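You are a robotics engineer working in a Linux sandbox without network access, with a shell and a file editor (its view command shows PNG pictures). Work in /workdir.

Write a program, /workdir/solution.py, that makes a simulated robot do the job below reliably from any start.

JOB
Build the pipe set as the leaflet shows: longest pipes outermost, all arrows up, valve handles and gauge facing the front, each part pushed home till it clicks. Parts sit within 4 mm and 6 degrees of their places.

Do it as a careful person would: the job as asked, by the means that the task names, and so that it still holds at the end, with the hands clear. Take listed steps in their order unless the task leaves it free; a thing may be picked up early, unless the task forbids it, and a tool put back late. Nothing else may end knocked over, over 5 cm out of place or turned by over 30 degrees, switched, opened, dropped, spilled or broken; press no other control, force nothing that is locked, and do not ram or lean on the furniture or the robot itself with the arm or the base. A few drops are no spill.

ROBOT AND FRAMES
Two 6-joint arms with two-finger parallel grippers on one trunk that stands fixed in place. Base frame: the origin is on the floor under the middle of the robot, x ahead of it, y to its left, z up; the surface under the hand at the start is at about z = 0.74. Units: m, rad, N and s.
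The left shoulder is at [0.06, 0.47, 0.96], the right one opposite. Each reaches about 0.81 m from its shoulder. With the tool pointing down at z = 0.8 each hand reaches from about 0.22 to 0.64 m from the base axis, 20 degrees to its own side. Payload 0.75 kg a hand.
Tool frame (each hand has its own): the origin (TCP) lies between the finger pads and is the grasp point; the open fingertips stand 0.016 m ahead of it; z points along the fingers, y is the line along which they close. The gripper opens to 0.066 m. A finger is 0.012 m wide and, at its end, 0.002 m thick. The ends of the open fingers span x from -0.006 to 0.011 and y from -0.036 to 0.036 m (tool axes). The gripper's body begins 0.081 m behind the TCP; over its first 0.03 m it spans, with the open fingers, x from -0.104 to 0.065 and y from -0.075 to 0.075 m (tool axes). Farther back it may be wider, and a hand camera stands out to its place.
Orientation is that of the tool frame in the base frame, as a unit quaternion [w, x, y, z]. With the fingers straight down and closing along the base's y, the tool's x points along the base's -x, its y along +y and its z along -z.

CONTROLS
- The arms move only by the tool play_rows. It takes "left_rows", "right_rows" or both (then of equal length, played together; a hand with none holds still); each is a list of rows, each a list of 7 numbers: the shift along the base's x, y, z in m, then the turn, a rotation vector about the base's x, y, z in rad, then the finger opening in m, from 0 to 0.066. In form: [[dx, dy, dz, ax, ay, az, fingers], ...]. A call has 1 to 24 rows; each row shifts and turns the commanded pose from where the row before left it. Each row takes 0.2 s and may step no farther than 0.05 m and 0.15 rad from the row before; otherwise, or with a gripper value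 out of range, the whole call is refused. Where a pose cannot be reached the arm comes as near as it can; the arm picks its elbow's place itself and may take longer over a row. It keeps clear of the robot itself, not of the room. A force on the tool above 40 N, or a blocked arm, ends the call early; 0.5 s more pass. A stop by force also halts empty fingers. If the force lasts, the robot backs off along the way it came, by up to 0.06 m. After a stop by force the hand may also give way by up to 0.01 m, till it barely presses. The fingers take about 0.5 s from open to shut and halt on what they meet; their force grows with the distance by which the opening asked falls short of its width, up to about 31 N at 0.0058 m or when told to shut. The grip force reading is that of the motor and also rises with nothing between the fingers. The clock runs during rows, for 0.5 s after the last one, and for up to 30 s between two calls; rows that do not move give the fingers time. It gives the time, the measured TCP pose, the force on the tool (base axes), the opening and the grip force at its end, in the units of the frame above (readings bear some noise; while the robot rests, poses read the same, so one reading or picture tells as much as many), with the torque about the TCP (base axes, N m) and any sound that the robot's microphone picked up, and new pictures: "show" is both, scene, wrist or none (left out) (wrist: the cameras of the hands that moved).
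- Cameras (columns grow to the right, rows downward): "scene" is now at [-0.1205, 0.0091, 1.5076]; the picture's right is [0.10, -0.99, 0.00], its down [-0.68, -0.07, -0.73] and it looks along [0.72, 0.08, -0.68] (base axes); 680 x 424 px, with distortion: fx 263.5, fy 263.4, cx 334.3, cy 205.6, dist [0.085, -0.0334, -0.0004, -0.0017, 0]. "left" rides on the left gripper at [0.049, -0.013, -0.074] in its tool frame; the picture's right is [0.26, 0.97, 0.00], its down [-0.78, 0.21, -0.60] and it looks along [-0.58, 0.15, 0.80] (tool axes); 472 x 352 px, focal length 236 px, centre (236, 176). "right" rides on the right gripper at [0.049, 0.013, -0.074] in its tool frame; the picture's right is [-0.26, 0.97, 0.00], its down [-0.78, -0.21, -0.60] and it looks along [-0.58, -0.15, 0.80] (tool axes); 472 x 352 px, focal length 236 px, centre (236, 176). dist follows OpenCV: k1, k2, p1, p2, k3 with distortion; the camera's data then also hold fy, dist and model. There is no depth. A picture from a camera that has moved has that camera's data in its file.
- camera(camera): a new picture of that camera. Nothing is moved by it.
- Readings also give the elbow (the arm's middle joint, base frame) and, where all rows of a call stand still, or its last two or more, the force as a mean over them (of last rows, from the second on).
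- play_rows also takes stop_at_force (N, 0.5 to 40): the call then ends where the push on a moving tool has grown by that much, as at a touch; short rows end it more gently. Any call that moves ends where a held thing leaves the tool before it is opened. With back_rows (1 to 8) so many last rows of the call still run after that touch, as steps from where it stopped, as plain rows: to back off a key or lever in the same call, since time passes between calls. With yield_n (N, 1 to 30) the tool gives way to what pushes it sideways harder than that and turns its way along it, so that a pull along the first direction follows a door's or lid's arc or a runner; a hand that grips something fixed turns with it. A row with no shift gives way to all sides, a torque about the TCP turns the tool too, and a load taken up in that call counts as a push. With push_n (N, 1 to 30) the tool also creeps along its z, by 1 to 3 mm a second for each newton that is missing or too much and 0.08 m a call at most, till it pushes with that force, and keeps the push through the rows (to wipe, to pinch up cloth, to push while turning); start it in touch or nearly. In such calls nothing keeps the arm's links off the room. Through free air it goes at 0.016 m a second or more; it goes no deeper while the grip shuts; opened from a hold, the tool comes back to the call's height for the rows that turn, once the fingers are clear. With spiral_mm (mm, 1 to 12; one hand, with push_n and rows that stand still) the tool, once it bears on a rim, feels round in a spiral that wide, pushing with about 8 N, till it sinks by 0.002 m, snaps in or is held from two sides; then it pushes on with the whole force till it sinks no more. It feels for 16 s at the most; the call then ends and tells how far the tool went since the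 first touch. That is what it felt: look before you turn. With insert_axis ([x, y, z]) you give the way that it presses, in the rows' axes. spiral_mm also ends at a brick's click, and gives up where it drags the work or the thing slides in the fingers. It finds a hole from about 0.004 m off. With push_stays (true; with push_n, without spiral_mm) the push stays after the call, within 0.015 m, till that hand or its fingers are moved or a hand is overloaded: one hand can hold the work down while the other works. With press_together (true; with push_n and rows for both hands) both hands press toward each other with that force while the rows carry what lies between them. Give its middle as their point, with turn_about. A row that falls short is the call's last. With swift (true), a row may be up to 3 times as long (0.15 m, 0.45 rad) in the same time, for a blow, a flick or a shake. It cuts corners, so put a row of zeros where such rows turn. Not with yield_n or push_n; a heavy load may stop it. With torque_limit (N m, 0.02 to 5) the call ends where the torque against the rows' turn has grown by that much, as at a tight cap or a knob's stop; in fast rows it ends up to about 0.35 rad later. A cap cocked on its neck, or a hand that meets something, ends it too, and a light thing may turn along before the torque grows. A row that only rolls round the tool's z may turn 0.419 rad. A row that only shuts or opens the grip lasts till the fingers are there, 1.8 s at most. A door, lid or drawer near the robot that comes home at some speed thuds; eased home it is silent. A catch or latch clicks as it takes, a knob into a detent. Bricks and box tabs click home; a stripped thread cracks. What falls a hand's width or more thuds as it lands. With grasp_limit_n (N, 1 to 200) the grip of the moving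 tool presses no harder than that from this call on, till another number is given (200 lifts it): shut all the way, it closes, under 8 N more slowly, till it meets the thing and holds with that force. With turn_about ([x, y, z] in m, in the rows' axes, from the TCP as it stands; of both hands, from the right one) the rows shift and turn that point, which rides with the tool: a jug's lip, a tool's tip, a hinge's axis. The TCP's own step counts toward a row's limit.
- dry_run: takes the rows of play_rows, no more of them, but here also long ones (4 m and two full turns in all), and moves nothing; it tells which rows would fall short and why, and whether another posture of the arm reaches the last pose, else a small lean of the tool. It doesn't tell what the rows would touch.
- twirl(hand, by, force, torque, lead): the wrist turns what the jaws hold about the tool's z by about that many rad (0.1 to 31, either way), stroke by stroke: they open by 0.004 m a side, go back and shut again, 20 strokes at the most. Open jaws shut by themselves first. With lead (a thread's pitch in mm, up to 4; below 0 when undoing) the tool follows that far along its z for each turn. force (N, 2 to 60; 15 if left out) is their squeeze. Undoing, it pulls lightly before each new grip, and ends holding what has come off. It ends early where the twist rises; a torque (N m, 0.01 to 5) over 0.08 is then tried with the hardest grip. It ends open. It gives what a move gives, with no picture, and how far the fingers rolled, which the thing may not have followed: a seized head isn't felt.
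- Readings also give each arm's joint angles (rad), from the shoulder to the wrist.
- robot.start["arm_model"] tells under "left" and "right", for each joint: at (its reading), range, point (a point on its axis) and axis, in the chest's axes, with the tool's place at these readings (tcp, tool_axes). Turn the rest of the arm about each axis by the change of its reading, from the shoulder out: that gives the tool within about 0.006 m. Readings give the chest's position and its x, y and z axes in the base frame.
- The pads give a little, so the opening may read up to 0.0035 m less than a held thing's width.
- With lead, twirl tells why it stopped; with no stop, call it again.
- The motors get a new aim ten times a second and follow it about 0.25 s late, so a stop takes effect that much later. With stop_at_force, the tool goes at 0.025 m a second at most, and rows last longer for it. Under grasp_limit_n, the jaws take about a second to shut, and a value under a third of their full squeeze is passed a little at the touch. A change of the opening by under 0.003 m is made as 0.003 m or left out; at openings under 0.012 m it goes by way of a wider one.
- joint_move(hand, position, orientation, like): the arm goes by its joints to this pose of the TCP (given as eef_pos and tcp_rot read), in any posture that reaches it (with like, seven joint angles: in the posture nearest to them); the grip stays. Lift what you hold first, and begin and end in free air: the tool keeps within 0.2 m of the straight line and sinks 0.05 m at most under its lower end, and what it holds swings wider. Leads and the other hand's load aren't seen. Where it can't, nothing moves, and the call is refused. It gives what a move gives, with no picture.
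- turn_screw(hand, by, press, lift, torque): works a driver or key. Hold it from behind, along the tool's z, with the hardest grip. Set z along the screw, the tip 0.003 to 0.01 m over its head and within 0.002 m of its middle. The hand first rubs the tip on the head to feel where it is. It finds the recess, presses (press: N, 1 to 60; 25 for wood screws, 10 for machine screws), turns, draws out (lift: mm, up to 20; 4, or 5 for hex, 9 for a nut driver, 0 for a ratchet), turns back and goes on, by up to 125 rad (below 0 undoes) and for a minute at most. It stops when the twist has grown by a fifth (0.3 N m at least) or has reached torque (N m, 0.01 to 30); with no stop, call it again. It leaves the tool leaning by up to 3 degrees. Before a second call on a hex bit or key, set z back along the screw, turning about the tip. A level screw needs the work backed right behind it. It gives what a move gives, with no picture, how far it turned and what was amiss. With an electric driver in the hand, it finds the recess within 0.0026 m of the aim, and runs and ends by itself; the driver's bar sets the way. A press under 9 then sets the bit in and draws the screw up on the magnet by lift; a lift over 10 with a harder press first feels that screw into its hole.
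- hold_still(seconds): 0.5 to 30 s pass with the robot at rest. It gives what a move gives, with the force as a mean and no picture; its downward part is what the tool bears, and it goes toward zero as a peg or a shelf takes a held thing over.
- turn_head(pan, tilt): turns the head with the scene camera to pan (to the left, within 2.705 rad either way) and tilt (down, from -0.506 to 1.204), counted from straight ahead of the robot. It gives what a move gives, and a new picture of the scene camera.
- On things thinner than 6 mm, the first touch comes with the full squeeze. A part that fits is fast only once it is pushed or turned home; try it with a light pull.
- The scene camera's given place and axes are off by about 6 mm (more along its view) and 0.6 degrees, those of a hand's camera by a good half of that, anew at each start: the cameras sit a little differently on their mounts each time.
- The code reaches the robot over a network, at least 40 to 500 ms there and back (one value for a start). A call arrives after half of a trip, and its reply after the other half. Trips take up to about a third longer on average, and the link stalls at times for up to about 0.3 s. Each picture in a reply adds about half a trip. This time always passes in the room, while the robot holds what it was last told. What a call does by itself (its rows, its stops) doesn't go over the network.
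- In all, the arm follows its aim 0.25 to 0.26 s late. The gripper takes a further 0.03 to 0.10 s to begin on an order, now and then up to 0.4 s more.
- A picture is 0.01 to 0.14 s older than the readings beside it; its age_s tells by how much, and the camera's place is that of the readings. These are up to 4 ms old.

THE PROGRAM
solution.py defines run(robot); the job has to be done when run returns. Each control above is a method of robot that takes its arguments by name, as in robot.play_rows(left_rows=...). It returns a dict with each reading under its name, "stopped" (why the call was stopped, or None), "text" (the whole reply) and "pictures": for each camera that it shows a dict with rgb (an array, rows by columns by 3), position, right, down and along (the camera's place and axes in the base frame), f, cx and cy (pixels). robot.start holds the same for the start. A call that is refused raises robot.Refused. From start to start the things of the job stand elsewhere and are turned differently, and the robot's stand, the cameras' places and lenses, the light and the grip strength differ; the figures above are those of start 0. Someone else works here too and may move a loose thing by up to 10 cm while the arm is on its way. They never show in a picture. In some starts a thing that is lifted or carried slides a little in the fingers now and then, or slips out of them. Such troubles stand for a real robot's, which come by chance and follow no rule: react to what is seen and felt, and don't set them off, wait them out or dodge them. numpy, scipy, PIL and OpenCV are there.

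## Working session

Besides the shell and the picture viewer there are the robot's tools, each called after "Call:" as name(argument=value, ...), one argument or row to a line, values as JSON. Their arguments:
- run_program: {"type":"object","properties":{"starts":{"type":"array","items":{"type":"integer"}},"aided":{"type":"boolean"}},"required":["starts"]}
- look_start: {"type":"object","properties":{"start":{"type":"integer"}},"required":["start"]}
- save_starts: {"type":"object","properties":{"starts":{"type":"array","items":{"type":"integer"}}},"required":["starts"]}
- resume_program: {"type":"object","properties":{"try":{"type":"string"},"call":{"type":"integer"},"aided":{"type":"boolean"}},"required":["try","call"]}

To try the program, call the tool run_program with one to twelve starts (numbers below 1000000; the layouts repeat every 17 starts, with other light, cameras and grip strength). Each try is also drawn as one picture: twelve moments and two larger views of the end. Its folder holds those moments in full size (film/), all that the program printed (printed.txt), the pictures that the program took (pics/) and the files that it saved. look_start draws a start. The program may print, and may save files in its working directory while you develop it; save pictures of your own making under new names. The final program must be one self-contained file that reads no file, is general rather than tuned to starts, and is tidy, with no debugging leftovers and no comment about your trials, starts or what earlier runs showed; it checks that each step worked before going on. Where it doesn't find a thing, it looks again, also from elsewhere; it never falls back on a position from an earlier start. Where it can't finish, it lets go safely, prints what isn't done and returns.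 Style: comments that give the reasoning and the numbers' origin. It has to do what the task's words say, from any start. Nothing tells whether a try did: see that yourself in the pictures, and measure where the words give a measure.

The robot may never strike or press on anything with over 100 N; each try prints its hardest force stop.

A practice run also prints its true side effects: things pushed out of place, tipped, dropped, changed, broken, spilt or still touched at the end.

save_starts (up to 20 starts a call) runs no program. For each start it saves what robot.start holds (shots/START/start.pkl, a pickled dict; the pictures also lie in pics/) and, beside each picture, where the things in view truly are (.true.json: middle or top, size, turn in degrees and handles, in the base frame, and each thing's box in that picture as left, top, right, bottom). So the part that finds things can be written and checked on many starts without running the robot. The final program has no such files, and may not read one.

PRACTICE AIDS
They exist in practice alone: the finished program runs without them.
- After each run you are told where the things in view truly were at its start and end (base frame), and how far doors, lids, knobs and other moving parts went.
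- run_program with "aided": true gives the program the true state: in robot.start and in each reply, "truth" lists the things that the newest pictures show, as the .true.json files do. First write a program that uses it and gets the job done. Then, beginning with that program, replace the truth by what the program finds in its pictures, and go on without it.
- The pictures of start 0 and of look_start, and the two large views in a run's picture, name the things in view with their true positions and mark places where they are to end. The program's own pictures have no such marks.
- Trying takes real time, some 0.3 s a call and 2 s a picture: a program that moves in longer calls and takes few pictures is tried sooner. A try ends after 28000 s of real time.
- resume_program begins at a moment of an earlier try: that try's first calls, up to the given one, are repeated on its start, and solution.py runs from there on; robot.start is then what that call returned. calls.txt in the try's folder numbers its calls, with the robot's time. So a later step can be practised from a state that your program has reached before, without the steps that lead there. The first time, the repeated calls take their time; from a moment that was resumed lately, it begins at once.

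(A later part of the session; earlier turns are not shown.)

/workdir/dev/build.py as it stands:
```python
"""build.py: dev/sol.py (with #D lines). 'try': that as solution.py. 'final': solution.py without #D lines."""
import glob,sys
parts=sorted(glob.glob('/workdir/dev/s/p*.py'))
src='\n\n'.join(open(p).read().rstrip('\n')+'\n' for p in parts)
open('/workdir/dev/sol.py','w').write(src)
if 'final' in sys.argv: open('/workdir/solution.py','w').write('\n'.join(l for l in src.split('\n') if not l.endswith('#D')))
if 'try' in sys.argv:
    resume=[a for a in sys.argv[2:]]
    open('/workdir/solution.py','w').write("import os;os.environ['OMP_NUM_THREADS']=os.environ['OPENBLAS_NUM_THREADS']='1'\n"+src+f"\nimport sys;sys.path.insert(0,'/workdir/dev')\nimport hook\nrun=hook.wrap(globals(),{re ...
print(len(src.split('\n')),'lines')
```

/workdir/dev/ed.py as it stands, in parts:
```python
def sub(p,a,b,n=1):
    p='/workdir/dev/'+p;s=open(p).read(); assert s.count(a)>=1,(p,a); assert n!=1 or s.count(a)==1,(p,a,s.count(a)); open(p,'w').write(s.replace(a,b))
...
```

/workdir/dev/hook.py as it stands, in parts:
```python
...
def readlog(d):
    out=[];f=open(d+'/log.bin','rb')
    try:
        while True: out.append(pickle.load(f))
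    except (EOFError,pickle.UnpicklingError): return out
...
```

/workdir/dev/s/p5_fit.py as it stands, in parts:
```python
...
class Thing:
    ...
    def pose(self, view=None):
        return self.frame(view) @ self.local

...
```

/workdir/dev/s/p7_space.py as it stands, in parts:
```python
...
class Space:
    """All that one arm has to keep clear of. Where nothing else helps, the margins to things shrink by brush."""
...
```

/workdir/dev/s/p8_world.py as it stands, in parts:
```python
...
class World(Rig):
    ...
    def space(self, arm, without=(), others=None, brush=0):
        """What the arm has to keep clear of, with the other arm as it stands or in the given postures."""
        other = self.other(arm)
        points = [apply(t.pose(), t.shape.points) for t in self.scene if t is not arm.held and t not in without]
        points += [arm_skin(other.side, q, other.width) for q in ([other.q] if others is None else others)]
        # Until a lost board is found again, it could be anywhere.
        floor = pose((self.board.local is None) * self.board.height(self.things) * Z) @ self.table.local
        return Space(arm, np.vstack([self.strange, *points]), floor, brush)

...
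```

View /workdir/v/leaflet.png

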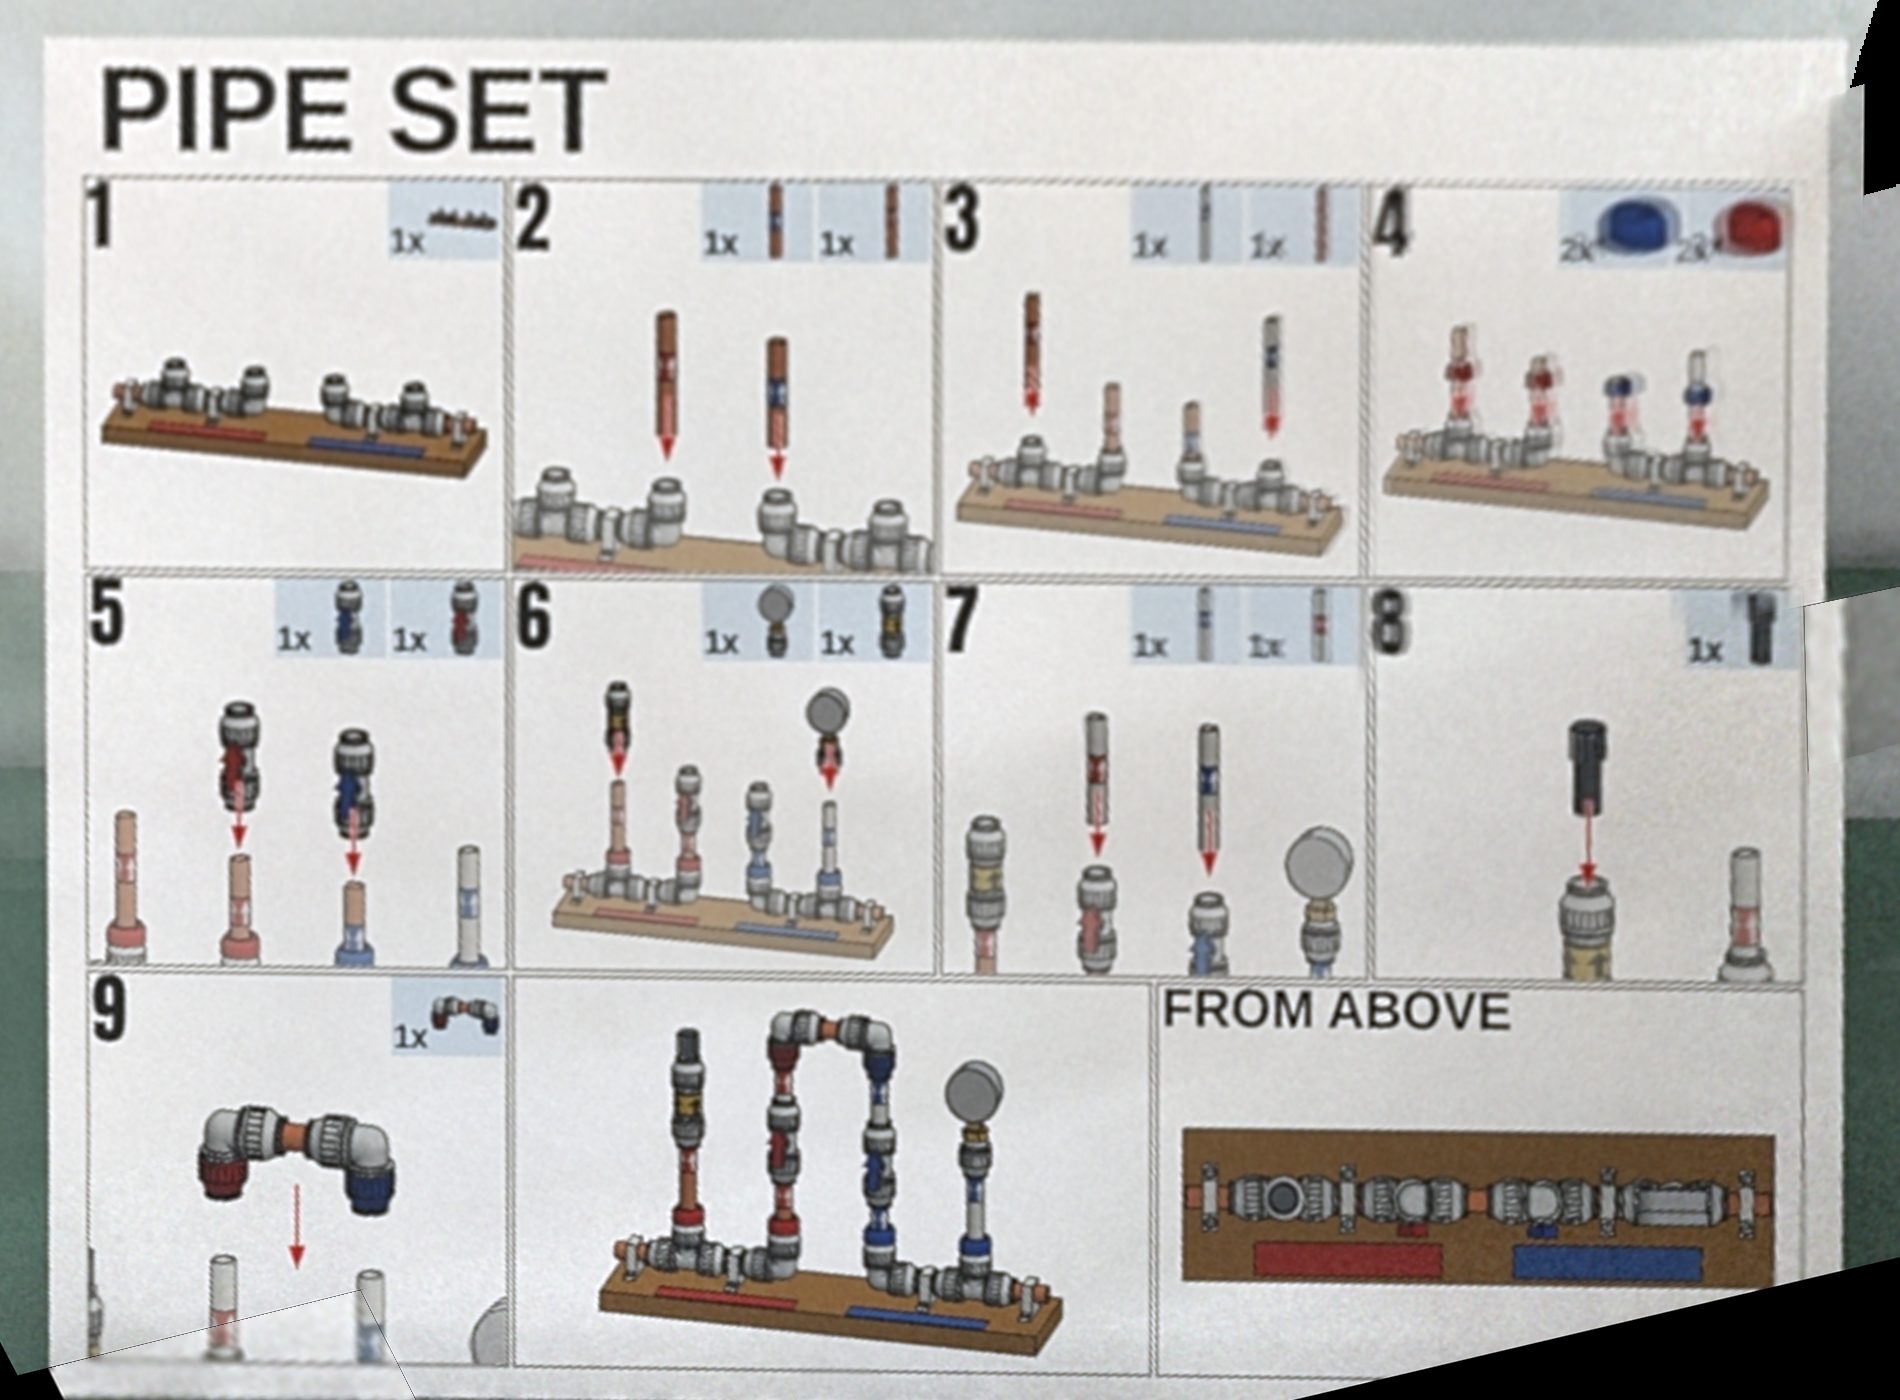

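```bash
cd /workdir && cat dev/t16.py dev/t21.py dev/t22.py dev/t8.py dev/ds.py dev/rp.py dev/ed.py; ls cache runs shots; ls runs/017_start0 | head -50
```

```text
from t15 import *
def loadf(k):
    L=pickle.load(open(f'/workdir/runs/{RUNS[k]}/log.pkl','rb'))
    w=Fitter(Fake(L[0][2]));P,w.table.local,w.strange,E=pickle.load(open(f'/workdir/dev/cache/found{k}.pkl','rb'))
    P=P[:3]+[P[i] for i in (3,4,5,6,9,10,11,12,13,14,15,16,7,8,17,18)]
    for s,p in zip(w.things,P): s.attach(w.table,p)
    return w
if __name__=='__main__':
  G=None
  for k in map(int,sys.argv[1:]):
    w=loadf(k);print('start',k,flush=True)
    if G:
        for p,g in zip(w.parts,G): p.__dict__['grips']=g
    else:
        t=time.process_time();G=[p.grips for p in w.parts];print([g.T.shape[:2] for g in G],time.process_time()-t)
    for p in w.parts:
        t=time.process_time();s=''
        try:
          for _ in range(8):
            m=w.next_move(p,0);arm=m.arm;T=m.place@m.grip;op=m.opening
            q=joints_for(arm.side,T);sp=w.space(arm,[p],[]);g=apply(m.grip,[.003,0,.004])*1000
            s+=f" | {m.cost:.1f} {arm.side[0]} {m.kind} th{np.degrees(np.arctan2(-T[2,0],-T[2,2])):.0f} lw{leeway(q):.2f} rm{sp.room(q[None],op)[0]*1000:.0f}"+(f" h{g[2]:.0f}" if m.kind in('pick','take over') else '')
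            for a in w.arms: a.held=None
            if m.kind in('pick','take over'):
                arm.reading=q-arm.errors[:6];p.attach(arm,m.place);arm.held=p;arm.release=op;arm.width=op-.015
            else:
                p.attach(w.table,m.place)
                if m.kind=='seat': break
        except Trouble as e: s+=' FAIL '+str(e)
        for a in w.arms: a.held=None
        p.parent=p.base;p.local=p.seat
        if len(sys.argv)==2 or s.count('|')!=2 or 'FAIL' in s: print(f'  {p.name[-26:]:26s} {time.process_time()-t:.1f}s',s,flush=True)
from t16 import *
ims=[];G=None
for k in (1,2,3,4,7,8,9,10,12,13,15):
    w=loadf(k);im=topview(w,500)
    if G:
        for p,g in zip(w.parts,G): p.__dict__['grips']=g
    else: G=[p.grips for p in w.parts]
    for i,p in enumerate(w.parts):
        g=p.grips;res=[]
        for rest,rise in ((p.pose(),LIFT),(p.base.pose()@p.seat,p.travel+HOVER)):
            n=0;best=-1
            for a in w.arms:
                T=(rest@g.T).reshape(-1,4,4);wd,op=np.repeat([g.width,g.opening],g.T.shape[1],1)
                q=joints_for(a.side,T);ok=np.flatnonzero((leeway(q)>.08)&(apply(T,HAND_CORNERS)[...,2].min(-1)>.735));ok=RNG.permutation(ok)[:500]
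                if len(ok):
                    sp=w.space(a,[p],[]);c=tightness(sp,T[ok],wd[ok],op[ok],np.full(len(ok),rise));n+=np.isfinite(c).sum();best=max(best,sp.room(q[ok],op[ok]).max())
            res+=[int(n),round(best*1000)]
        if min(res[0],res[2])<4:
            c=p.centre();print(k,p.name,(c*1000).round(),'pick',res[:2],'seat',res[2:])
            if res[0]<4: cv2.circle(im,(int((.85-c[1])*500),int((.95-c[0])*500)),16,(255,255,0),1)
        p.parent=p.base;p.local=p.seat
    ims.append(im[40:400,90:760])
sheet(ims,'/workdir/v/a.png',3,1,(1,2,3,4,7,8,9,10,12,13,15))
from t16 import *
CASES=[(1,9),(2,6),(2,14),(3,4),(3,5),(3,9),(4,8),(7,14),(8,6),(9,8),(10,4),(10,14),(12,8),(15,7),(15,14)]
def rooms(sp,T,wd,op):
    out=[];q=joints_for(sp.arm.side,T);lw=leeway(q)
    for st,f,al in [(T@pose(-b*Z),op,0) for b in np.linspace(0,STAND_OFF,4)]+[(pose(u*Z)@T,wd,.002) for u in (0,.017,.035)]:
        Q=joints_for(sp.arm.side,st);out.append(sp.room(Q,f)+al);lw=np.minimum(lw,leeway(Q)+.05)
    return np.min(out,0),lw
for k,i in CASES:
    w=loadf(k);p=w.parts[i];s=''
    T=p.pose();low=apply(inv(w.table.local)@T,p.shape.points)[:,2].min()
    if i in(4,5,6,7): p.local=pose(p.local[:3,3]*[1,1,0])
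    if i==14: p.local=pose(-low*Z)@p.local
    for extra,depths in ((13,(4,11)),(8,(1.5,5))):
      best=(-1,)
      for a in w.arms:
        sp=w.space(a,[p],[]);n=30000
        si=RNG.integers(len(p.sites),size=n);mid=np.array([x[0] for x in p.sites])[si]*MM;wd=np.array([x[2] for x in p.sites])[si]*MM
        az,pi,d=RNG.uniform(0,7,n),RNG.uniform(-np.pi,np.pi,n),RNG.uniform(*depths,n)*MM
        G=pose(mid,tool_axes(az,pi))@pose(np.c_[-PAD_X+0*d,0*d,-d]);TT=p.pose()@G
        ok=np.flatnonzero((leeway(joints_for(a.side,TT))>.05)&(apply(TT,HAND_CORNERS)[...,2].min(-1)>.735))[:1200]
        if not len(ok): continue
        ok=ok[room_among(tree_of(p.shape.points),hand_balls(G[ok],wd[ok]),5*MM)>-.7*MM]
        if not len(ok): continue
        r,lw=rooms(sp,TT[ok],wd[ok],wd[ok]+extra*MM);r[lw<.05]=-1;j=r.argmax();t=TT[ok[j]]
        best=max(best,(r[j],a.side[0],f'n{(r>.0025).sum()}/{len(ok)} lw{lw[j]:.2f} th{np.degrees(np.arctan2(-t[2,0],-t[2,2])):.0f} roll{np.degrees(np.arcsin(t[2,1])):.0f} d{d[ok[j]]*1000:.0f} h{mid[ok[j],2]*1000:.0f}'))
      s+=f' | {best[0]*1000:.1f} '+' '.join(best[1:])
    print(k,p.name[:14],f'low {low*1000:.0f}',s,flush=True)
from ds import *
import time
def make():
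    P=lambda L,*a:Shape(pipe_solids(L,*a),(),Y,((-9,9),(-9,9),(L-39.5,L-33))) if L<90 else Shape(pipe_solids(L,*a),[np.pi*Y])
    return [Thing('riser board',Shape(board_solids(),[np.pi*Z]),WOOD,True,True),Thing('stand',Shape(pipe_stand_solids(),()),WOOD,True,True),Thing('pegs',Shape(peg_board_solids(),[np.pi*Z]),WOOD,True,True),
    Thing('red taped copper pipe',P(94,COPPER,RED),RED),Thing('blue taped copper pipe',P(82,COPPER,BLUE),BLUE),Thing('long copper pipe',P(118,COPPER,RED),RED),Thing('long plastic pipe',P(118,WHITE,BLUE),BLUE),
    Thing('red taped plastic pipe',P(82,WHITE,RED),RED),Thing('blue taped plastic pipe',P(94,WHITE,BLUE),BLUE),
    *[Thing(n+' collet cover',Shape(cover_solids(c),[np.pi*Y]),c) for n,c in (('red',RED),('blue',BLUE))*2],
    *[Thing(n+' service valve',Shape(valve_solids(c),(),Y),c,True) for n,c in (('red',RED),('blue',BLUE))],
    Thing('check valve',Shape(check_valve_solids(),(),Y,((-13,13),(-13,13),(42,49))),YELLOW),Thing('push-on gauge',Shape(gauge_solids(),[a*DEG*Z for a in (-60,-30,30,60,90)],Z,((-15,15),(-14,-12),(62,92))),YELLOW,True),Thing('grey blanking plug',Shape(plug_solids(),[np.pi*Y]),GREY),Thing('test link',Shape(bridge_solids(),()),RED,True)]
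if __name__=='__main__':
  for k in map(int,sys.argv[1:]):
    S=make();w,V=world(k,S);t=time.process_time()
    F=w.take_in(V);tr=truths(V);print('start',k,round(time.process_time()-t),'s')
    b=[t for t in tr if 'board' in t['name']][0];A=pose([*b['centre'][:2],.74],spin(2,b['yaw']*DEG))@inv(S[0].pose())
    for s in S:
        if s.local is None: print('  MISSING',s.name);continue
        if s.flat: continue
        T=A@s.pose();c=apply(T,s.shape.centre);cand=[t for t in tr if t['name']==s.name];e='';tilt=np.degrees(np.arccos(T[2,2]));bad=False
        if cand:
            t=min(cand,key=lambda t:norm(c-t['centre']));d=(c-t['centre'])*1000;e=f"{d.round(0)} tilt {tilt:.0f}/{t['tilt']}";bad=norm(d)>9 or abs(tilt-t['tilt'])>6
            if s.front or t['tilt']>30:
                y=np.degrees(np.arctan2(T[1,0],T[0,0]));e+=f" yaw {y:.0f}/{t['yaw']}"
                if s.front and abs((y-t['yaw']+180)%360-180)>6: bad=True
        if bad or len(sys.argv)==2 or F[s][1]<.6: print(f'  {"BAD" if bad else "   "} {s.name:24s}',np.round(F[s][:2],2),F[s][2],e)
    pickle.dump(([s.pose() if s.local is not None else None for s in S],w.table.local,w.strange,[a.errors for a in w.arms]),open(f'cache/found{k}.pkl','wb'))
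"""Development: load a log into Views."""
import sys; sys.path.insert(0,'/workdir/dev')
import pickle, numpy as np, cv2
import sol
from sol import *
from sheet import sheet
np.set_printoptions(precision=3,suppress=True,linewidth=200)
class Fake:
    class Refused(Exception): pass
    def __init__(s,start): s.start=start
def load(run):
    L=pickle.load(open(f'/workdir/runs/{run}/log.pkl','rb'))
    rig=Rig(Fake(L[0][2]));V=[];truth={}
    for n,k,r in L:
        if 'left_eef_pos' in r: rig.note(r)
        for c,p in (r.get('pictures') or {}).items():
            if c!='scene' and n!='start':
                a=rig.arms[c=='right'];v=View(p,a,rig.other(a));v.truth=r.get('truth');V.append(v)
    return rig,V,L
RUNS={k:('013' if k<2 else '014' if k<10 else '015')+f'_start{k}' for k in range(17)}
def showerr(rig):
    for a in rig.arms: print('  ',a.side[0],'dq',np.degrees(a.errors[:6]),'mount',a.errors[6:9]*1000,np.degrees(a.errors[9:]))
def sifted(k):
    rig,V,L=load(RUNS[k]);E,H=pickle.load(open(f'/workdir/dev/cache/sift{k}.pkl','rb'))
    for a,e in zip(rig.arms,E): a.errors=e
    for v in V: v.place()
    return rig,V,H
def truths(V):
    tr={}
    for v in V:
        for t in v.truth or []: tr[t['name']+str(t['centre'])]=t
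    return list(tr.values())
def overlay(v,scene,wanted=None,scale=2,box=None,gap=2,flip=True):
    P,u,n,a,b,o=outline(v,wanted or scene,scene,gap)
    im=cv2.resize(v.rgb,None,fx=scale,fy=scale,interpolation=cv2.INTER_CUBIC)
    for x in (u+.5)*scale-.5: im[int(round(x[1])),int(round(x[0]))]=(255,0,255);im[int(round(x[1])),int(round(x[0]))+1]=(255,0,255)
    if box is not None:
        c,r=box;c=np.round((v.project(c)+.5)*scale).astype(int);r=int(r*scale)
        im=np.pad(im,((1000,1000),(1000,1000),(0,0)))[c[1]+1000-r:c[1]+1000+r,c[0]+1000-r:c[0]+1000+r]
    return im[::-1,::-1] if flip else im
COL=np.array([(0,110,0),(230,150,40),(255,255,255),(130,50,10),(255,0,0),(0,0,255),(255,255,0),(130,130,170),(0,0,0),(90,0,90),(255,150,200)])
def classes(v): return (v.arm.palette.likeness(v.rgb.astype(np.float32))@COL).astype(np.uint8)[::-1,::-1]
def rectify(v,T,x,z,y=0,k=6):
    """Picture resampled on the plane y=const of frame T; x,z ranges in mm."""
    X_,Z_=np.meshgrid(np.arange(x[0],x[1],1/k),np.arange(z[1],z[0],-1/k))
    P=apply(T,np.stack([X_,0*X_+y,Z_],-1).reshape(-1,3)*MM);u=v.project(P).reshape(*X_.shape,2).astype(np.float32)
    return cv2.remap(v.rgb,u,None,cv2.INTER_CUBIC)
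def ticks(im,x,z,k=6,step=10):
    im=np.ascontiguousarray(im)
    for a in range(-200,200,step):
        if x[0]<=a<x[1]: c=int((a-x[0])*k);im[::4,c]=(0,255,255);cv2.putText(im,str(a),(c+1,im.shape[0]-3),0,.35,(0,255,255))
        if z[0]<a<=z[1]: r=int((z[1]-a)*k);im[r,::4]=(0,255,255);cv2.putText(im,str(a),(1,r-1),0,.35,(0,255,255))
    return im
def world(k,things):
    L=pickle.load(open(f'/workdir/runs/{RUNS[k]}/log.pkl','rb'))
    w=World(Fake(L[0][2]),things);V=[]
    for n,kw,r in L[1:]:
        if 'left_eef_pos' in r: w.note(r)
        for c,p in (r.get('pictures') or {}).items():
            a=w.arms[c=='right'];v=View(p,a,w.other(a));v.truth=r.get('truth');V.append(v)
    return w,V
def topview(w,k=500):
    im=np.zeros((int(.85*k),int(1.7*k),3),np.uint8)+40
    px=lambda P:(np.clip(((.95-P[:,0])*k).astype(int),0,im.shape[0]-1),np.clip(((.85-P[:,1])*k).astype(int),0,im.shape[1]-1))
    P=w.strange[np.argsort(w.strange[:,2])]
    for p in P:
        r,c=px(p[None]);cv2.circle(im,(int(c[0]),int(r[0])),3,[int(x) for x in cv2.applyColorMap(np.uint8([[(p[2]-.74)*600]]),cv2.COLORMAP_JET)[0,0,::-1]],-1)
    for t in w.scene:
        P=apply(t.pose(),t.shape.points);o=np.argsort(P[:,2]);r,c=px(P[o])
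        for a in (0,-1): im[r+a,c]=im[r+a,c-1]=COL[t.shape.materials[o]]
    return im
"""rp.py run ck calls [cols scale]: replay offline from a checkpoint; overlays of the last fit at those calls."""
from ds import *
import hook,os
class Done(BaseException): pass
class Replay:
    class Refused(Exception): pass
    def __init__(s,L,n,last): s.L={x[0]:x for x in L};s.start=L[0][3];s.n=n;s.last=last
    def __getattr__(s,name):
        def g(**k):
            s.n+=1
            if s.n>s.last or s.n not in s.L: raise Done
            x=s.L[s.n]
            if x[1]!=name or set(x[2])!=set(k): print('DIVERGED at',s.n,name,list(k),x[1],list(x[2]));raise Done
            return x[3]
        return g
def at(run,ck,last=10**6):
    d='/workdir/runs/'+run;R=Replay(hook.readlog(d),ck,last);w=Fitter(R);hook.restore(w,vars(sol),f'{d}/ck{ck}.pkl')
    return w,R
def views_at(w,R,n):
    r=R.L[n][3];w.note(r);return [View(r['pictures'][a.side],a,w.other(a)) for a in w.arms if a.side in r['pictures']]
def ov(v,scene,wanted,scale=1.4):
    P,u,n,a,b,o=outline(v,wanted,scene,3);im=cv2.resize(v.rgb,None,fx=scale,fy=scale,interpolation=cv2.INTER_CUBIC)
    if len(P):
        off,su=edges_near(v,u,n,a,b,4);sh=su*np.exp(-.5*(off/.7)**2);sh=sh.sum(1)/(sh.sum(1)+.06)
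        for x,s,c in zip((u+.5)*scale-.5,sh,a!=b): cv2.circle(im,tuple(np.round(x).astype(int)),1,((0,255,0) if s>.5 else (255,0,255)) if c else (255,255,0),-1)
    return im[::-1,::-1]
if __name__=='__main__':
    calls=[int(x) for x in sys.argv[3].split(',')];w,R=at(sys.argv[1],int(sys.argv[2]),max(calls));ims={}
    np.set_printoptions(precision=1);fit0=sol.fit
    def fit1(views,free,scene,*a,**k):
        r=fit0(views,free,scene,*a,**k)
        if R.n in calls: ims[R.n]=[ov(v,scene,list(r),float(sys.argv[5]) if len(sys.argv)>5 else 1.4) for v in views[-3:]]
        return r
    sol.fit=fit1
    if os.environ.get('V'): sol.LOG=lambda *a:print(R.n,*[round(x,2) if isinstance(x,float) else x for x in a])
    try: sol.build(w)
    except (Done,Trouble): pass
    finally: sheet(sum(ims.values(),[]),'/workdir/v/a.png',int(sys.argv[4]) if len(sys.argv)>4 else 2)
def sub(p,a,b,n=1):
    p='/workdir/dev/'+p;s=open(p).read(); assert s.count(a)>=1,(p,a); assert n!=1 or s.count(a)==1,(p,a,s.count(a)); open(p,'w').write(s.replace(a,b))
def cut(p,a,b,new):
    """Replace from the start of a up to the start of b (None: the end)."""
    p='/workdir/dev/'+p;s=open(p).read();i=s.index(a);j=s.index(b,i+1) if b else len(s);open(p,'w').write(s[:i]+new+s[j:])
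runs:
002_start1
003_start0
004_start0
005_start0
005_start2
006_start0
006_start7
006_start8
007_start0
008_start0
009_start0
010_start0
011_start0
011_start5
012_start0
013_start0
013_start1
014_start2
014_start3
014_start4
014_start5
014_start6
014_start7
014_start8
014_start9
015_start10
015_start11
015_start12
015_start13
015_start14
015_start15
015_start16
016_start0
017_start0

shots:
0
1
10
11
12
13
14
15
16
2
3
4
5
6
7
8
9
calls.txt
ck104.pkl
ck115.pkl
ck123.pkl
ck131.pkl
ck141.pkl
ck160.pkl
ck172.pkl
ck188.pkl
ck200.pkl
ck214.pkl
ck228.pkl
ck243.pkl
ck25.pkl
ck255.pkl
ck263.pkl
ck276.pkl
ck293.pkl
ck306.pkl
ck312.pkl
ck36.pkl
ck50.pkl
ck62.pkl
ck78.pkl
ck90.pkl
film
film.png
first.pkl
log.bin
pics
printed.txt
solution.pyls: cannot access 'cache': No such file or directory
```

```bash
cd /workdir/dev && python3 - <<'E'
from ed import *
sub('s/p8_world.py','''        # Until a lost board is found again, it could be anywhere.
        floor = pose((self.board.local is None) * self.board.height(self.things) * Z) @ self.table.local
        return Space(arm, np.vstack([self.strange, *points]), floor, brush)''','''        return Space(arm, np.vstack([self.strange, *points]), self.table.local, brush)''')
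E
python3 build.py && time python3 t21.py && cat t15.py | head -20
```

```text
2021 lines
1 blue service valve [ 222. -456.  764.] pick [0, -3] seat [443, 12]
2 collet cover on the long copper pipe [561.  56. 743.] pick [0, 1] seat [112, 10]
2 blanking plug [558. 291. 744.] pick [2, 3] seat [360, 12]
3 collet cover on the red taped copper pipe [ 317. -154.  746.] pick [0, 2] seat [154, 11]
3 collet cover on the blue taped copper pipe [613.  66. 747.] pick [0, -14] seat [150, 10]
3 blue service valve [ 357. -457.  761.] pick [3, 4] seat [271, 12]
4 red service valve [ 408. -217.  753.] pick [0, -1] seat [264, 12]
7 blanking plug [570. 413. 750.] pick [0, -2] seat [391, 12]
8 collet cover on the long copper pipe [583.  42. 743.] pick [0, -26] seat [79, 11]
9 collet cover on the long plastic pipe [542.  75. 748.] pick [28, 5] seat [0, -1000]
9 red service valve [ 323. -182.  756.] pick [1, 4] seat [340, 12]
9 gauge [ 351. -400.  767.] pick [19, 8] seat [2, 12]
10 collet cover on the red taped copper pipe [603. -39. 745.] pick [0, -1000] seat [176, 11]
10 blanking plug [582. 328. 745.] pick [0, 2] seat [433, 12]
12 red service valve [ 338. -237.  761.] pick [0, 6] seat [270, 12]
13 long copper pipe [471. 344. 805.] pick [300, 12] seat [0, -1000]
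13 collet cover on the red taped copper pipe [ 315. -110.  748.] pick [146, 6] seat [0, -1000]
13 collet cover on the long copper pipe [306. 309. 747.] pick [82, 5] seat [0, -1000]
13 check valve [ 517. -361.  795.] pick [308, 12] seat [0, -1000]
13 blanking plug [285.   6. 750.] pick [47, 5] seat [0, -1000]
15 collet cover on the long plastic pipe [560.  83. 741.] pick [0, 3] seat [93, 11]
15 blanking plug [504. 236. 743.] pick [0, 2] seat [419, 12]
from t8 import *
def loadw(k,S=None):
    S=S or make();w,V=world(k,S);P,w.table.local,w.strange,E=pickle.load(open(f'/workdir/dev/cache/found{k}.pkl','rb'))
    for a,e in zip(w.arms,E): a.errors=e
    for v in V: v.place()
    for s,p in zip(S,P):
        if p is not None: s.attach(w.table,p)
    return w,V,S
def zoom(v,t,scene,n=300,r=None):
    d=norm(v.eye-t.centre(v));r=(r or max(t.shape.radius*1.3,.022))/d*v.f;k=n/2/r;u0=v.project(t.centre(v))
    M=np.array([[-k,0,n/2+k*u0[0]],[0,-k,n/2+k*u0[1]]]);im=cv2.warpAffine(v.rgb,M,(n,n),flags=cv2.INTER_CUBIC)
    for x in outline(v,[t],scene,1.5)[1]@M[:,:2].T+M[:,2]: cv2.circle(im,tuple(np.round(x).astype(int)),1,(255,0,255),-1)
    return im
if __name__=='__main__':
  ims=[]
  for k,c in ((14,[.267,.384,.749]),(10,[.582,.33,.747]),(7,[.57,.414,.749])):
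    w,V,S=loadw(k);t=S[17];ev=Evidence(V,w.table,w.scene);ks=ev.best_views(np.array(c))
    _,T,_=ev.guesses(t,(WHITE,GREY),[(np.array(c),ks)])[0];t.attach(w.table,T);near=[V[j] for j in ks]
    best_twin(near,t,w.scene);print([round(support(fit([v],{t:leave(.01,.01)},w.scene,4)[t]),2) for v in near],support(fit(V,{t:leave(2,2)},w.scene,4)[t]),support(fit(near,{t:leave(2,2)},w.scene,4)[t]))
    ims+=[zoom(v,t,w.scene) for v in near[:6]]
real	5m56.337s
user	5m56.554s
sys	0m0.495s
```

View /workdir/v/a.png

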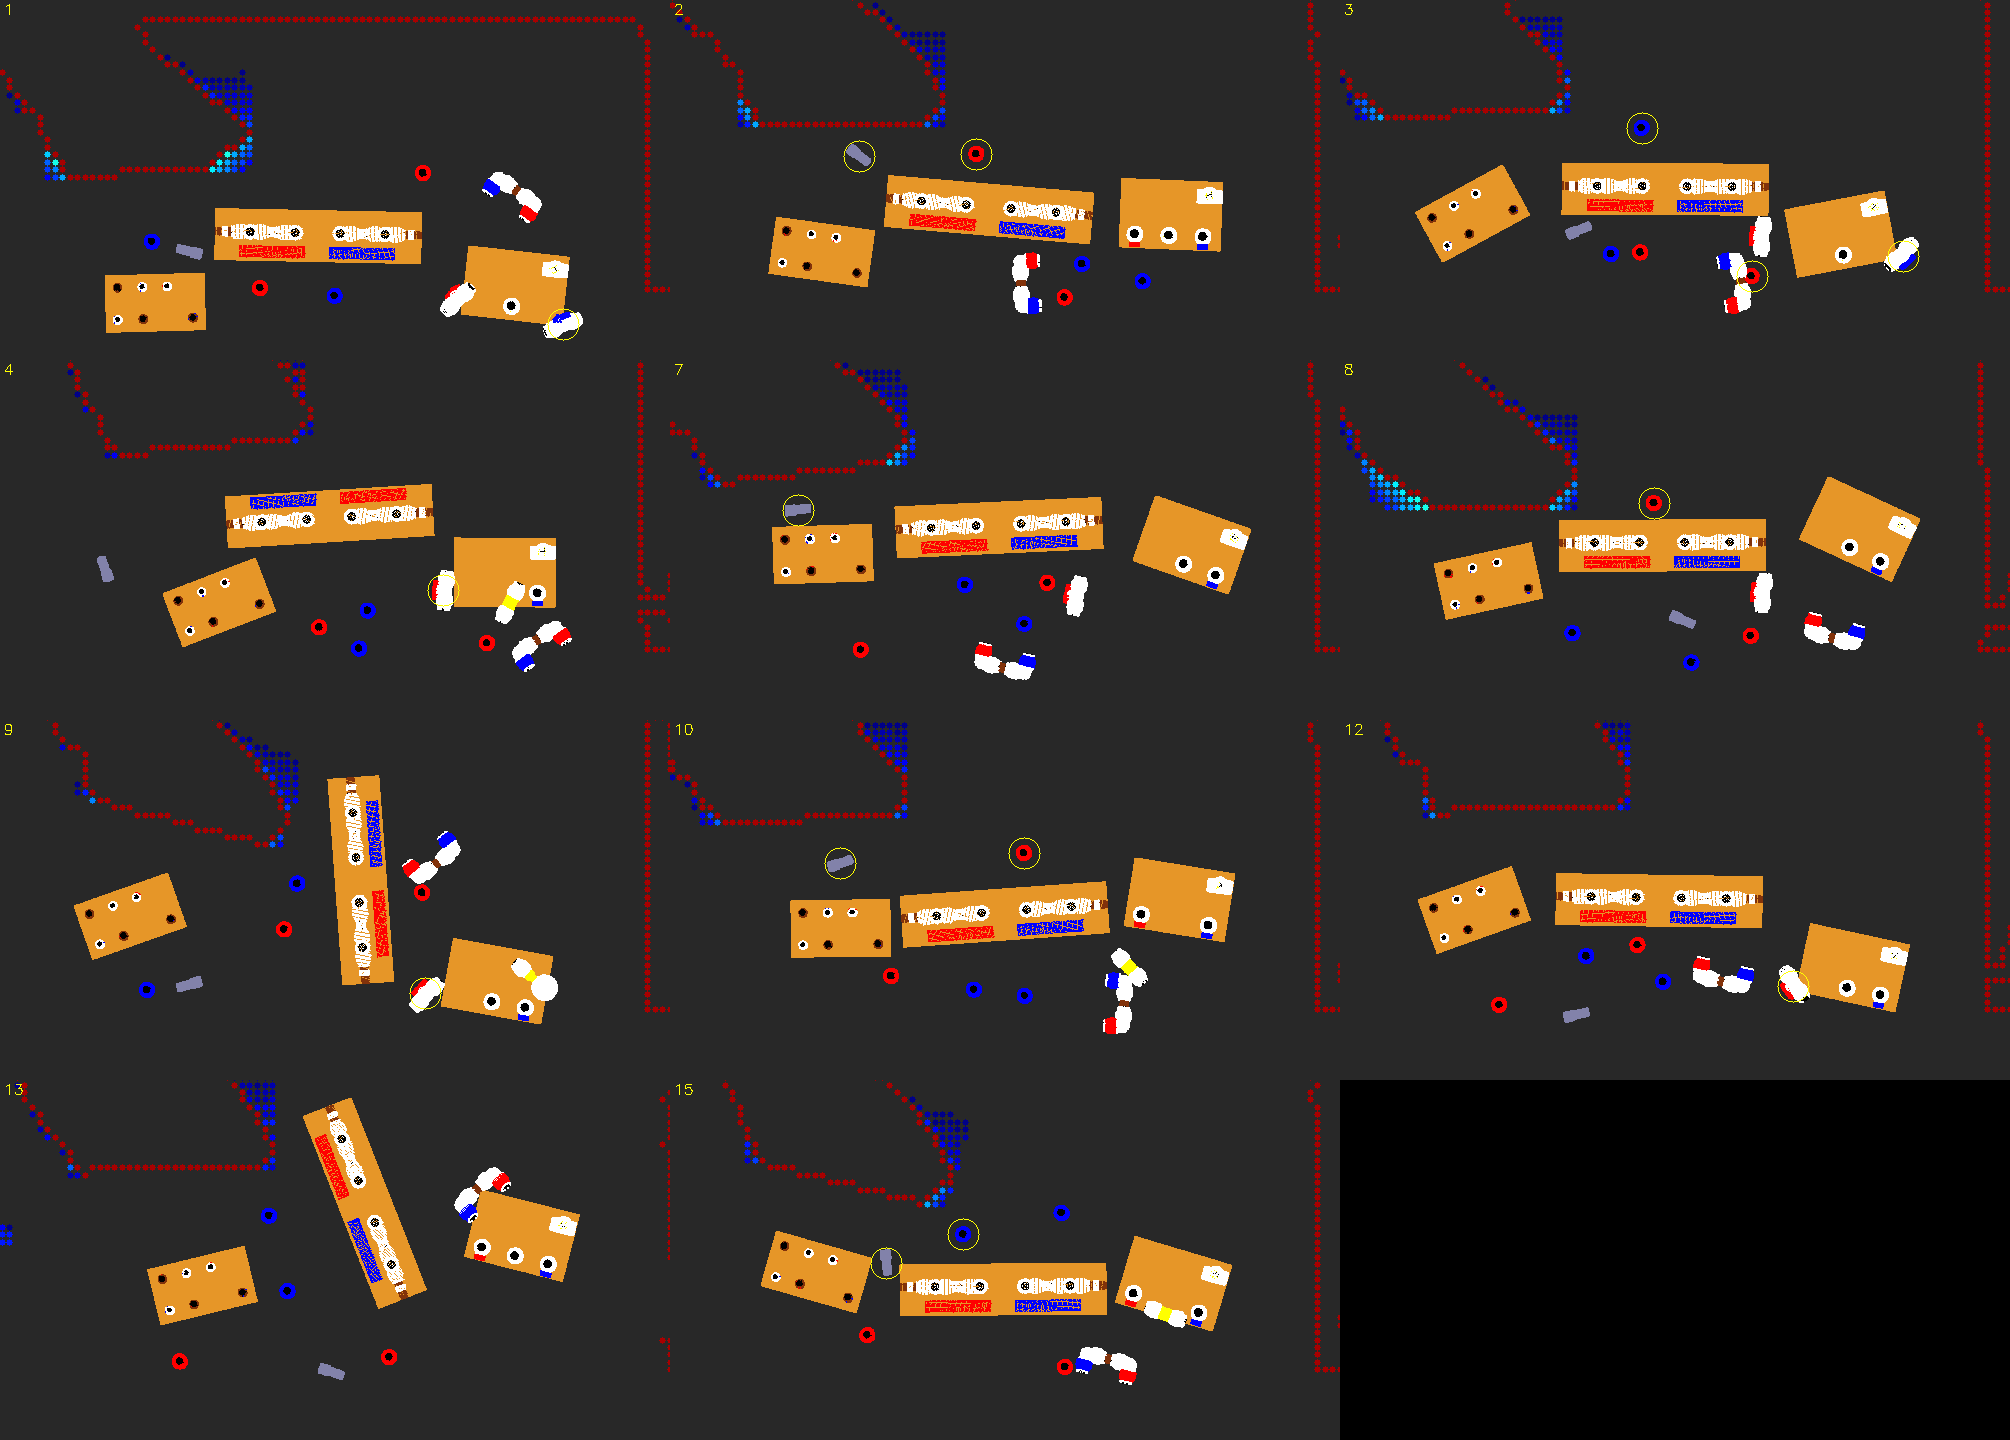

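```bash
cd /workdir && grep -E "seat|entered|down|push|end |heard|width" runs/017_start0/printed.txt | cut -c1-150 | head -90; python3 - <<'E'
import sys;sys.path.insert(0,'dev')
import hook,numpy as np
L=hook.readlog('runs/017_start0')
for n,name,k,r in L:
    if r.get('heard'): print(n,r['heard'],r['left_gripper_force'],r['right_gripper_force'])
print(L[48][3]['text'])
E
```

```text
  34  108s       width 12.8 15.0
  36  112s RED TAPED COPPER PIPE seat left 0.2 pitch 43 at [ 0.9  1.6 59. ] q [-0.9  0.7  1.3  0.9  0.7 -1.4]
  44  139s     entered [ 0.7  0.3 16.9  0.2  0.1 -0. ] [ 0.9 -1.8  2.9]
  45  141s     down [0.5 1.  3.1 0.3 0.1 0.1] [-2.7  2.3  5.3]
  46  143s       heard snap
  46  143s     push 12 [ 0.6  2.8 -0.5  0.2 -0.5 -0. ] [ 1.4 -1.1 15.7]
  47  144s     end [ 0.2  0.2  2.1  0.2 -0.3  0.6] ['snap']
  60  176s       width 12.8 15.0
  62  179s BLUE TAPED COPPER PIPE seat left 0.38 pitch 46 at [ 1.3  1.3 47.6] q [-0.9  0.9  1.1  0.8  0.6 -1.1]
  72  207s     entered [-0.2  0.2 17.9 -0.   0.3 -0.1] [-0.3 -0.7  3.5]
  73  208s     down [ 0.4  2.3  6.8  0.6 -0.3 -0.1] [ 0.3 -0.9  4.8]
  74  210s       heard snap
  74  210s     push 12 [-0.6  2.   0.9  0.2 -0.5  0.3] [ 4.1 -3.6 15.8]
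  75  211s     end [-0.4 -2.3  1.1 -5.8  1.   0.3] ['snap']
  88  248s       width 12.2 15.0
  90  251s LONG COPPER PIPE seat left 0.17 pitch 46 at [ 3.3  0.1 70. ] q [-0.4  0.6  1.5 -1.   0.8  1.7]
  98  277s     entered [ 1.5  0.6 18.9  0.2 -0.1 -0.1] [0.4 0.  2.7]
  99  279s     down [ 1.   0.7  2.2  0.2 -0.1  0.2] [-0.2 -1.1  2.8]
 100  280s       heard snap
 100  280s     push 12 [ 1.  -0.2  1.  -0.  -0.1  0. ] [-1.3 -0.3 16.3]
 101  282s     end [-2.2 -0.7  1.2 -0.6  2.7 -0.1] ['snap']
 113  322s       width 13.2 15.0
 115  325s LONG PLASTIC PIPE seat left 0.69 pitch 47 at [ 2.   1.2 83.2] q [-0.9  1.1  0.6  0.1  0.6 -0.1]
 122  352s     entered [ 3.6  4.4 28.5  1.1 -1.2  0.1] [-1.   0.1  8.7]
 123  354s LONG PLASTIC PIPE set down left 4.75 pitch 45 at [-2.  -2.2 83.1] q [-0.9  0.6  1.6 -1.1  0.8  1.9]
 128  372s     set down [-1.7  0.5 -0.3  0.4 -0.3 -0.1] [-2.3  3.1  8.2]
 139  399s       width 12.4 15.0
 141  402s LONG PLASTIC PIPE seat right 1.43 pitch 58 at [-1.4  0.8 72. ] q [ 0.9  0.7  1.5 -1.4  0.8  1.9]
 154  438s     entered [-1.2 -0.4 18.  -0.   0.3 -0. ] [2.5 2.5 3.7]
 155  440s     down [-1.7  0.3  2.7  0.   0.3  0.1] [0.5 3.1 5.6]
 156  442s       heard snap
 156  442s     push 12 [-1.5  0.1  1.6  0.1  0.4 -0.1] [ 1.5  3.1 17.4]
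 157  443s     end [ 0.3  0.1  2.6  0.4 -0.5  0.1] ['snap']
 170  476s       width 28.0 29.0
 172  480s COLLET COVER ON THE RED TAPED COPPER PIPE seat left 0.73 pitch 47 at [ 0.7 -6.2 12.5] q [-0.9  0.8  1.4  1.1  0.7 -1.6]
 180  501s     entered [-0.4  0.2 60.5  0.2  0.2  0. ] [ 0.3 -1.8  3.2]
 181  504s     down [-0.3  0.8  1.   0.2  0.3 -0. ] [ 0.5 -0.2  3.8]
 182  506s     push 12 [-1.8 -0.8 -4.  -0.4  0.   0.5] [ 3.3 -3.1  7.5]
 183  507s     push 17 [-1.7 -0.7 -4.1 -0.4 -0.2  0.6] [ 0.   2.5 13.7]
 184  509s       heard snap
 184  509s     push 21 [-1.9 -0.6 -5.1 -0.6 -0.3  0.7] [ 3.2 -0.6 15.6]
 185  510s     end [ 0.2 -0.2 -2.5  1.1 -1.2  0.4] ['snap']
 198  550s       width 28.0 29.0
 200  553s COLLET COVER ON THE BLUE TAPED COPPER PIPE seat right 0.77 pitch 46 at [ 0.2 -3.8 13.1] q [ 0.9  0.9  1.2 -0.9  0.7  1.4]
 208  576s     entered [ 0.   0.8 48.1 -0.  -0.1 -0.2] [1.4 2.1 3.4]
 209  578s     down [-7.1  8.3 40.6  2.7  2.1  0. ] [-7.4 -6.1 23. ]
 210  580s       heard snap
 210  580s     push 12 [  3.9  -0.8 -10.6  -0.6  -0.8  -0.3] [ 3.1  4.4 12.3]
 211  581s     end [ 2.5  0.3 -7.3  3.8  0.4  1.1] ['snap']
 226  626s       width 28.0 29.0
 228  629s COLLET COVER ON THE LONG COPPER PIPE seat left 0.64 pitch 45 at [-4.7 -1.6 12.8] q [-0.3  0.7  1.5 -1.   0.8  1.8]
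 237  658s     entered [-0.1 -0.5 83.   0.1  0.  -0.3] [ 1.  -1.7  4. ]
 238  661s     down [-0.7  1.2  0.5  0.3  0.1 -0. ] [ 1.2 -0.9  4.1]
 239  663s       heard snap
 239  663s     push 12 [-0.5 -0.2 -4.7 -0.2  0.2  0.2] [ 3.1 -1.3 13.1]
 240  664s     end [-1.9 -0.6 -4.  -0.2  0.5 -0. ] ['snap']
 253  708s       width 27.6 29.0
 255  711s COLLET COVER ON THE LONG PLASTIC PIPE set down left 7.73 pitch 12 at [-1.9  1.  16.2] q [-1.2  0.8  1.5  0.2  0.8 -0.5]
 260  727s     set down [-0.3  1.  -0.8  0.2  0.3  0.1] [-1.5  4.3  8.9]
 274  760s       width 27.8 29.0
 276  763s COLLET COVER ON THE LONG PLASTIC PIPE seat right 0.63 pitch 47 at [-0.7 -5.5 13.3] q [ 0.9  0.7  1.5 -1.1  0.8  1.8]
 285  791s     entered [ 0.2  0.3 82.9 -0.2  0.1  0.1] [1.5 2.7 3.4]
 286  795s     down [-0.7 -0.5  0.  -0.1  0.2  0.2] [0.8 1.4 4.1]
 287  796s     push 12 [ 0.9 -1.5 -3.9 -0.5 -0.1 -0.2] [-2.2 -3.2 14. ]
 288  798s     push 17 [ 1.  -1.8 -3.8 -0.8  0.3 -0.6] [ 0.6 -1.1 12.7]
 289  800s       heard snap
 289  800s     push 21 [ 0.8 -1.4 -4.8 -0.9  0.4 -0.6] [ 5.6  5.  16. ]
 290  801s     end [-0.2 -0.1 -4.5  1.3  0.8 -0.3] ['snap']
 304  845s       width 27.8 29.6
 306  849s RED SERVICE VALVE seat right 0.33 pitch 47 at [-0.6 -1.2 57.7] q [ 0.9  0.9  0.8 -0.3  0.6  0.3]
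46 snap 31.0 0.0
74 snap 30.8 0.0
100 snap 30.9 0.0
156 snap 0.0 31.3
184 snap 30.8 0.0
210 snap 0.0 30.8
239 snap 31.2 0.1
289 snap 0.0 31.0
time_s: 146.1
left_eef_pos: [0.5267, 0.0691, 0.8534]
left_tcp_rot: [0.385, 0.074, 0.92, 0.021]
left_ft_force: [1.1, -0.6, -0.7]
left_torque: [0.12, 0.07, 0.06]
left_gripper_width: 0.0112
left_gripper_force: 31.1
left_joint angles: [0.885, 0.757, 0.0, 1.309, -0.934, 0.731, 1.335]
left_elbow: [0.218, 0.277, 1.1372]
right_eef_pos: [0.5179, -0.011, 0.8619]
right_tcp_rot: [-0.322, 0.809, -0.454, -0.19]
right_ft_force: [-3.1, -1.3, 0.1]
right_torque: [-0.04, 0.1, -0.02]
right_gripper_width: 0.066
right_gripper_force: 0.2
right_joint angles: [0.607, 0.92, 0.0, 0.949, 0.785, 0.953, -1.878]
right_elbow: [0.2851, -0.313, 1.094]
left joints allow a turn about the tool's z of: [4.363, -1.571]
chest position: [-0.0, 0.0002, 0.9601]
chest axes: [[1.0, 0.0, -0.0001], [0.0, 1.0, 0.0], [0.0001, 0.0, 1.0]]
head pan, tilt: [0.105, 0.754]
```

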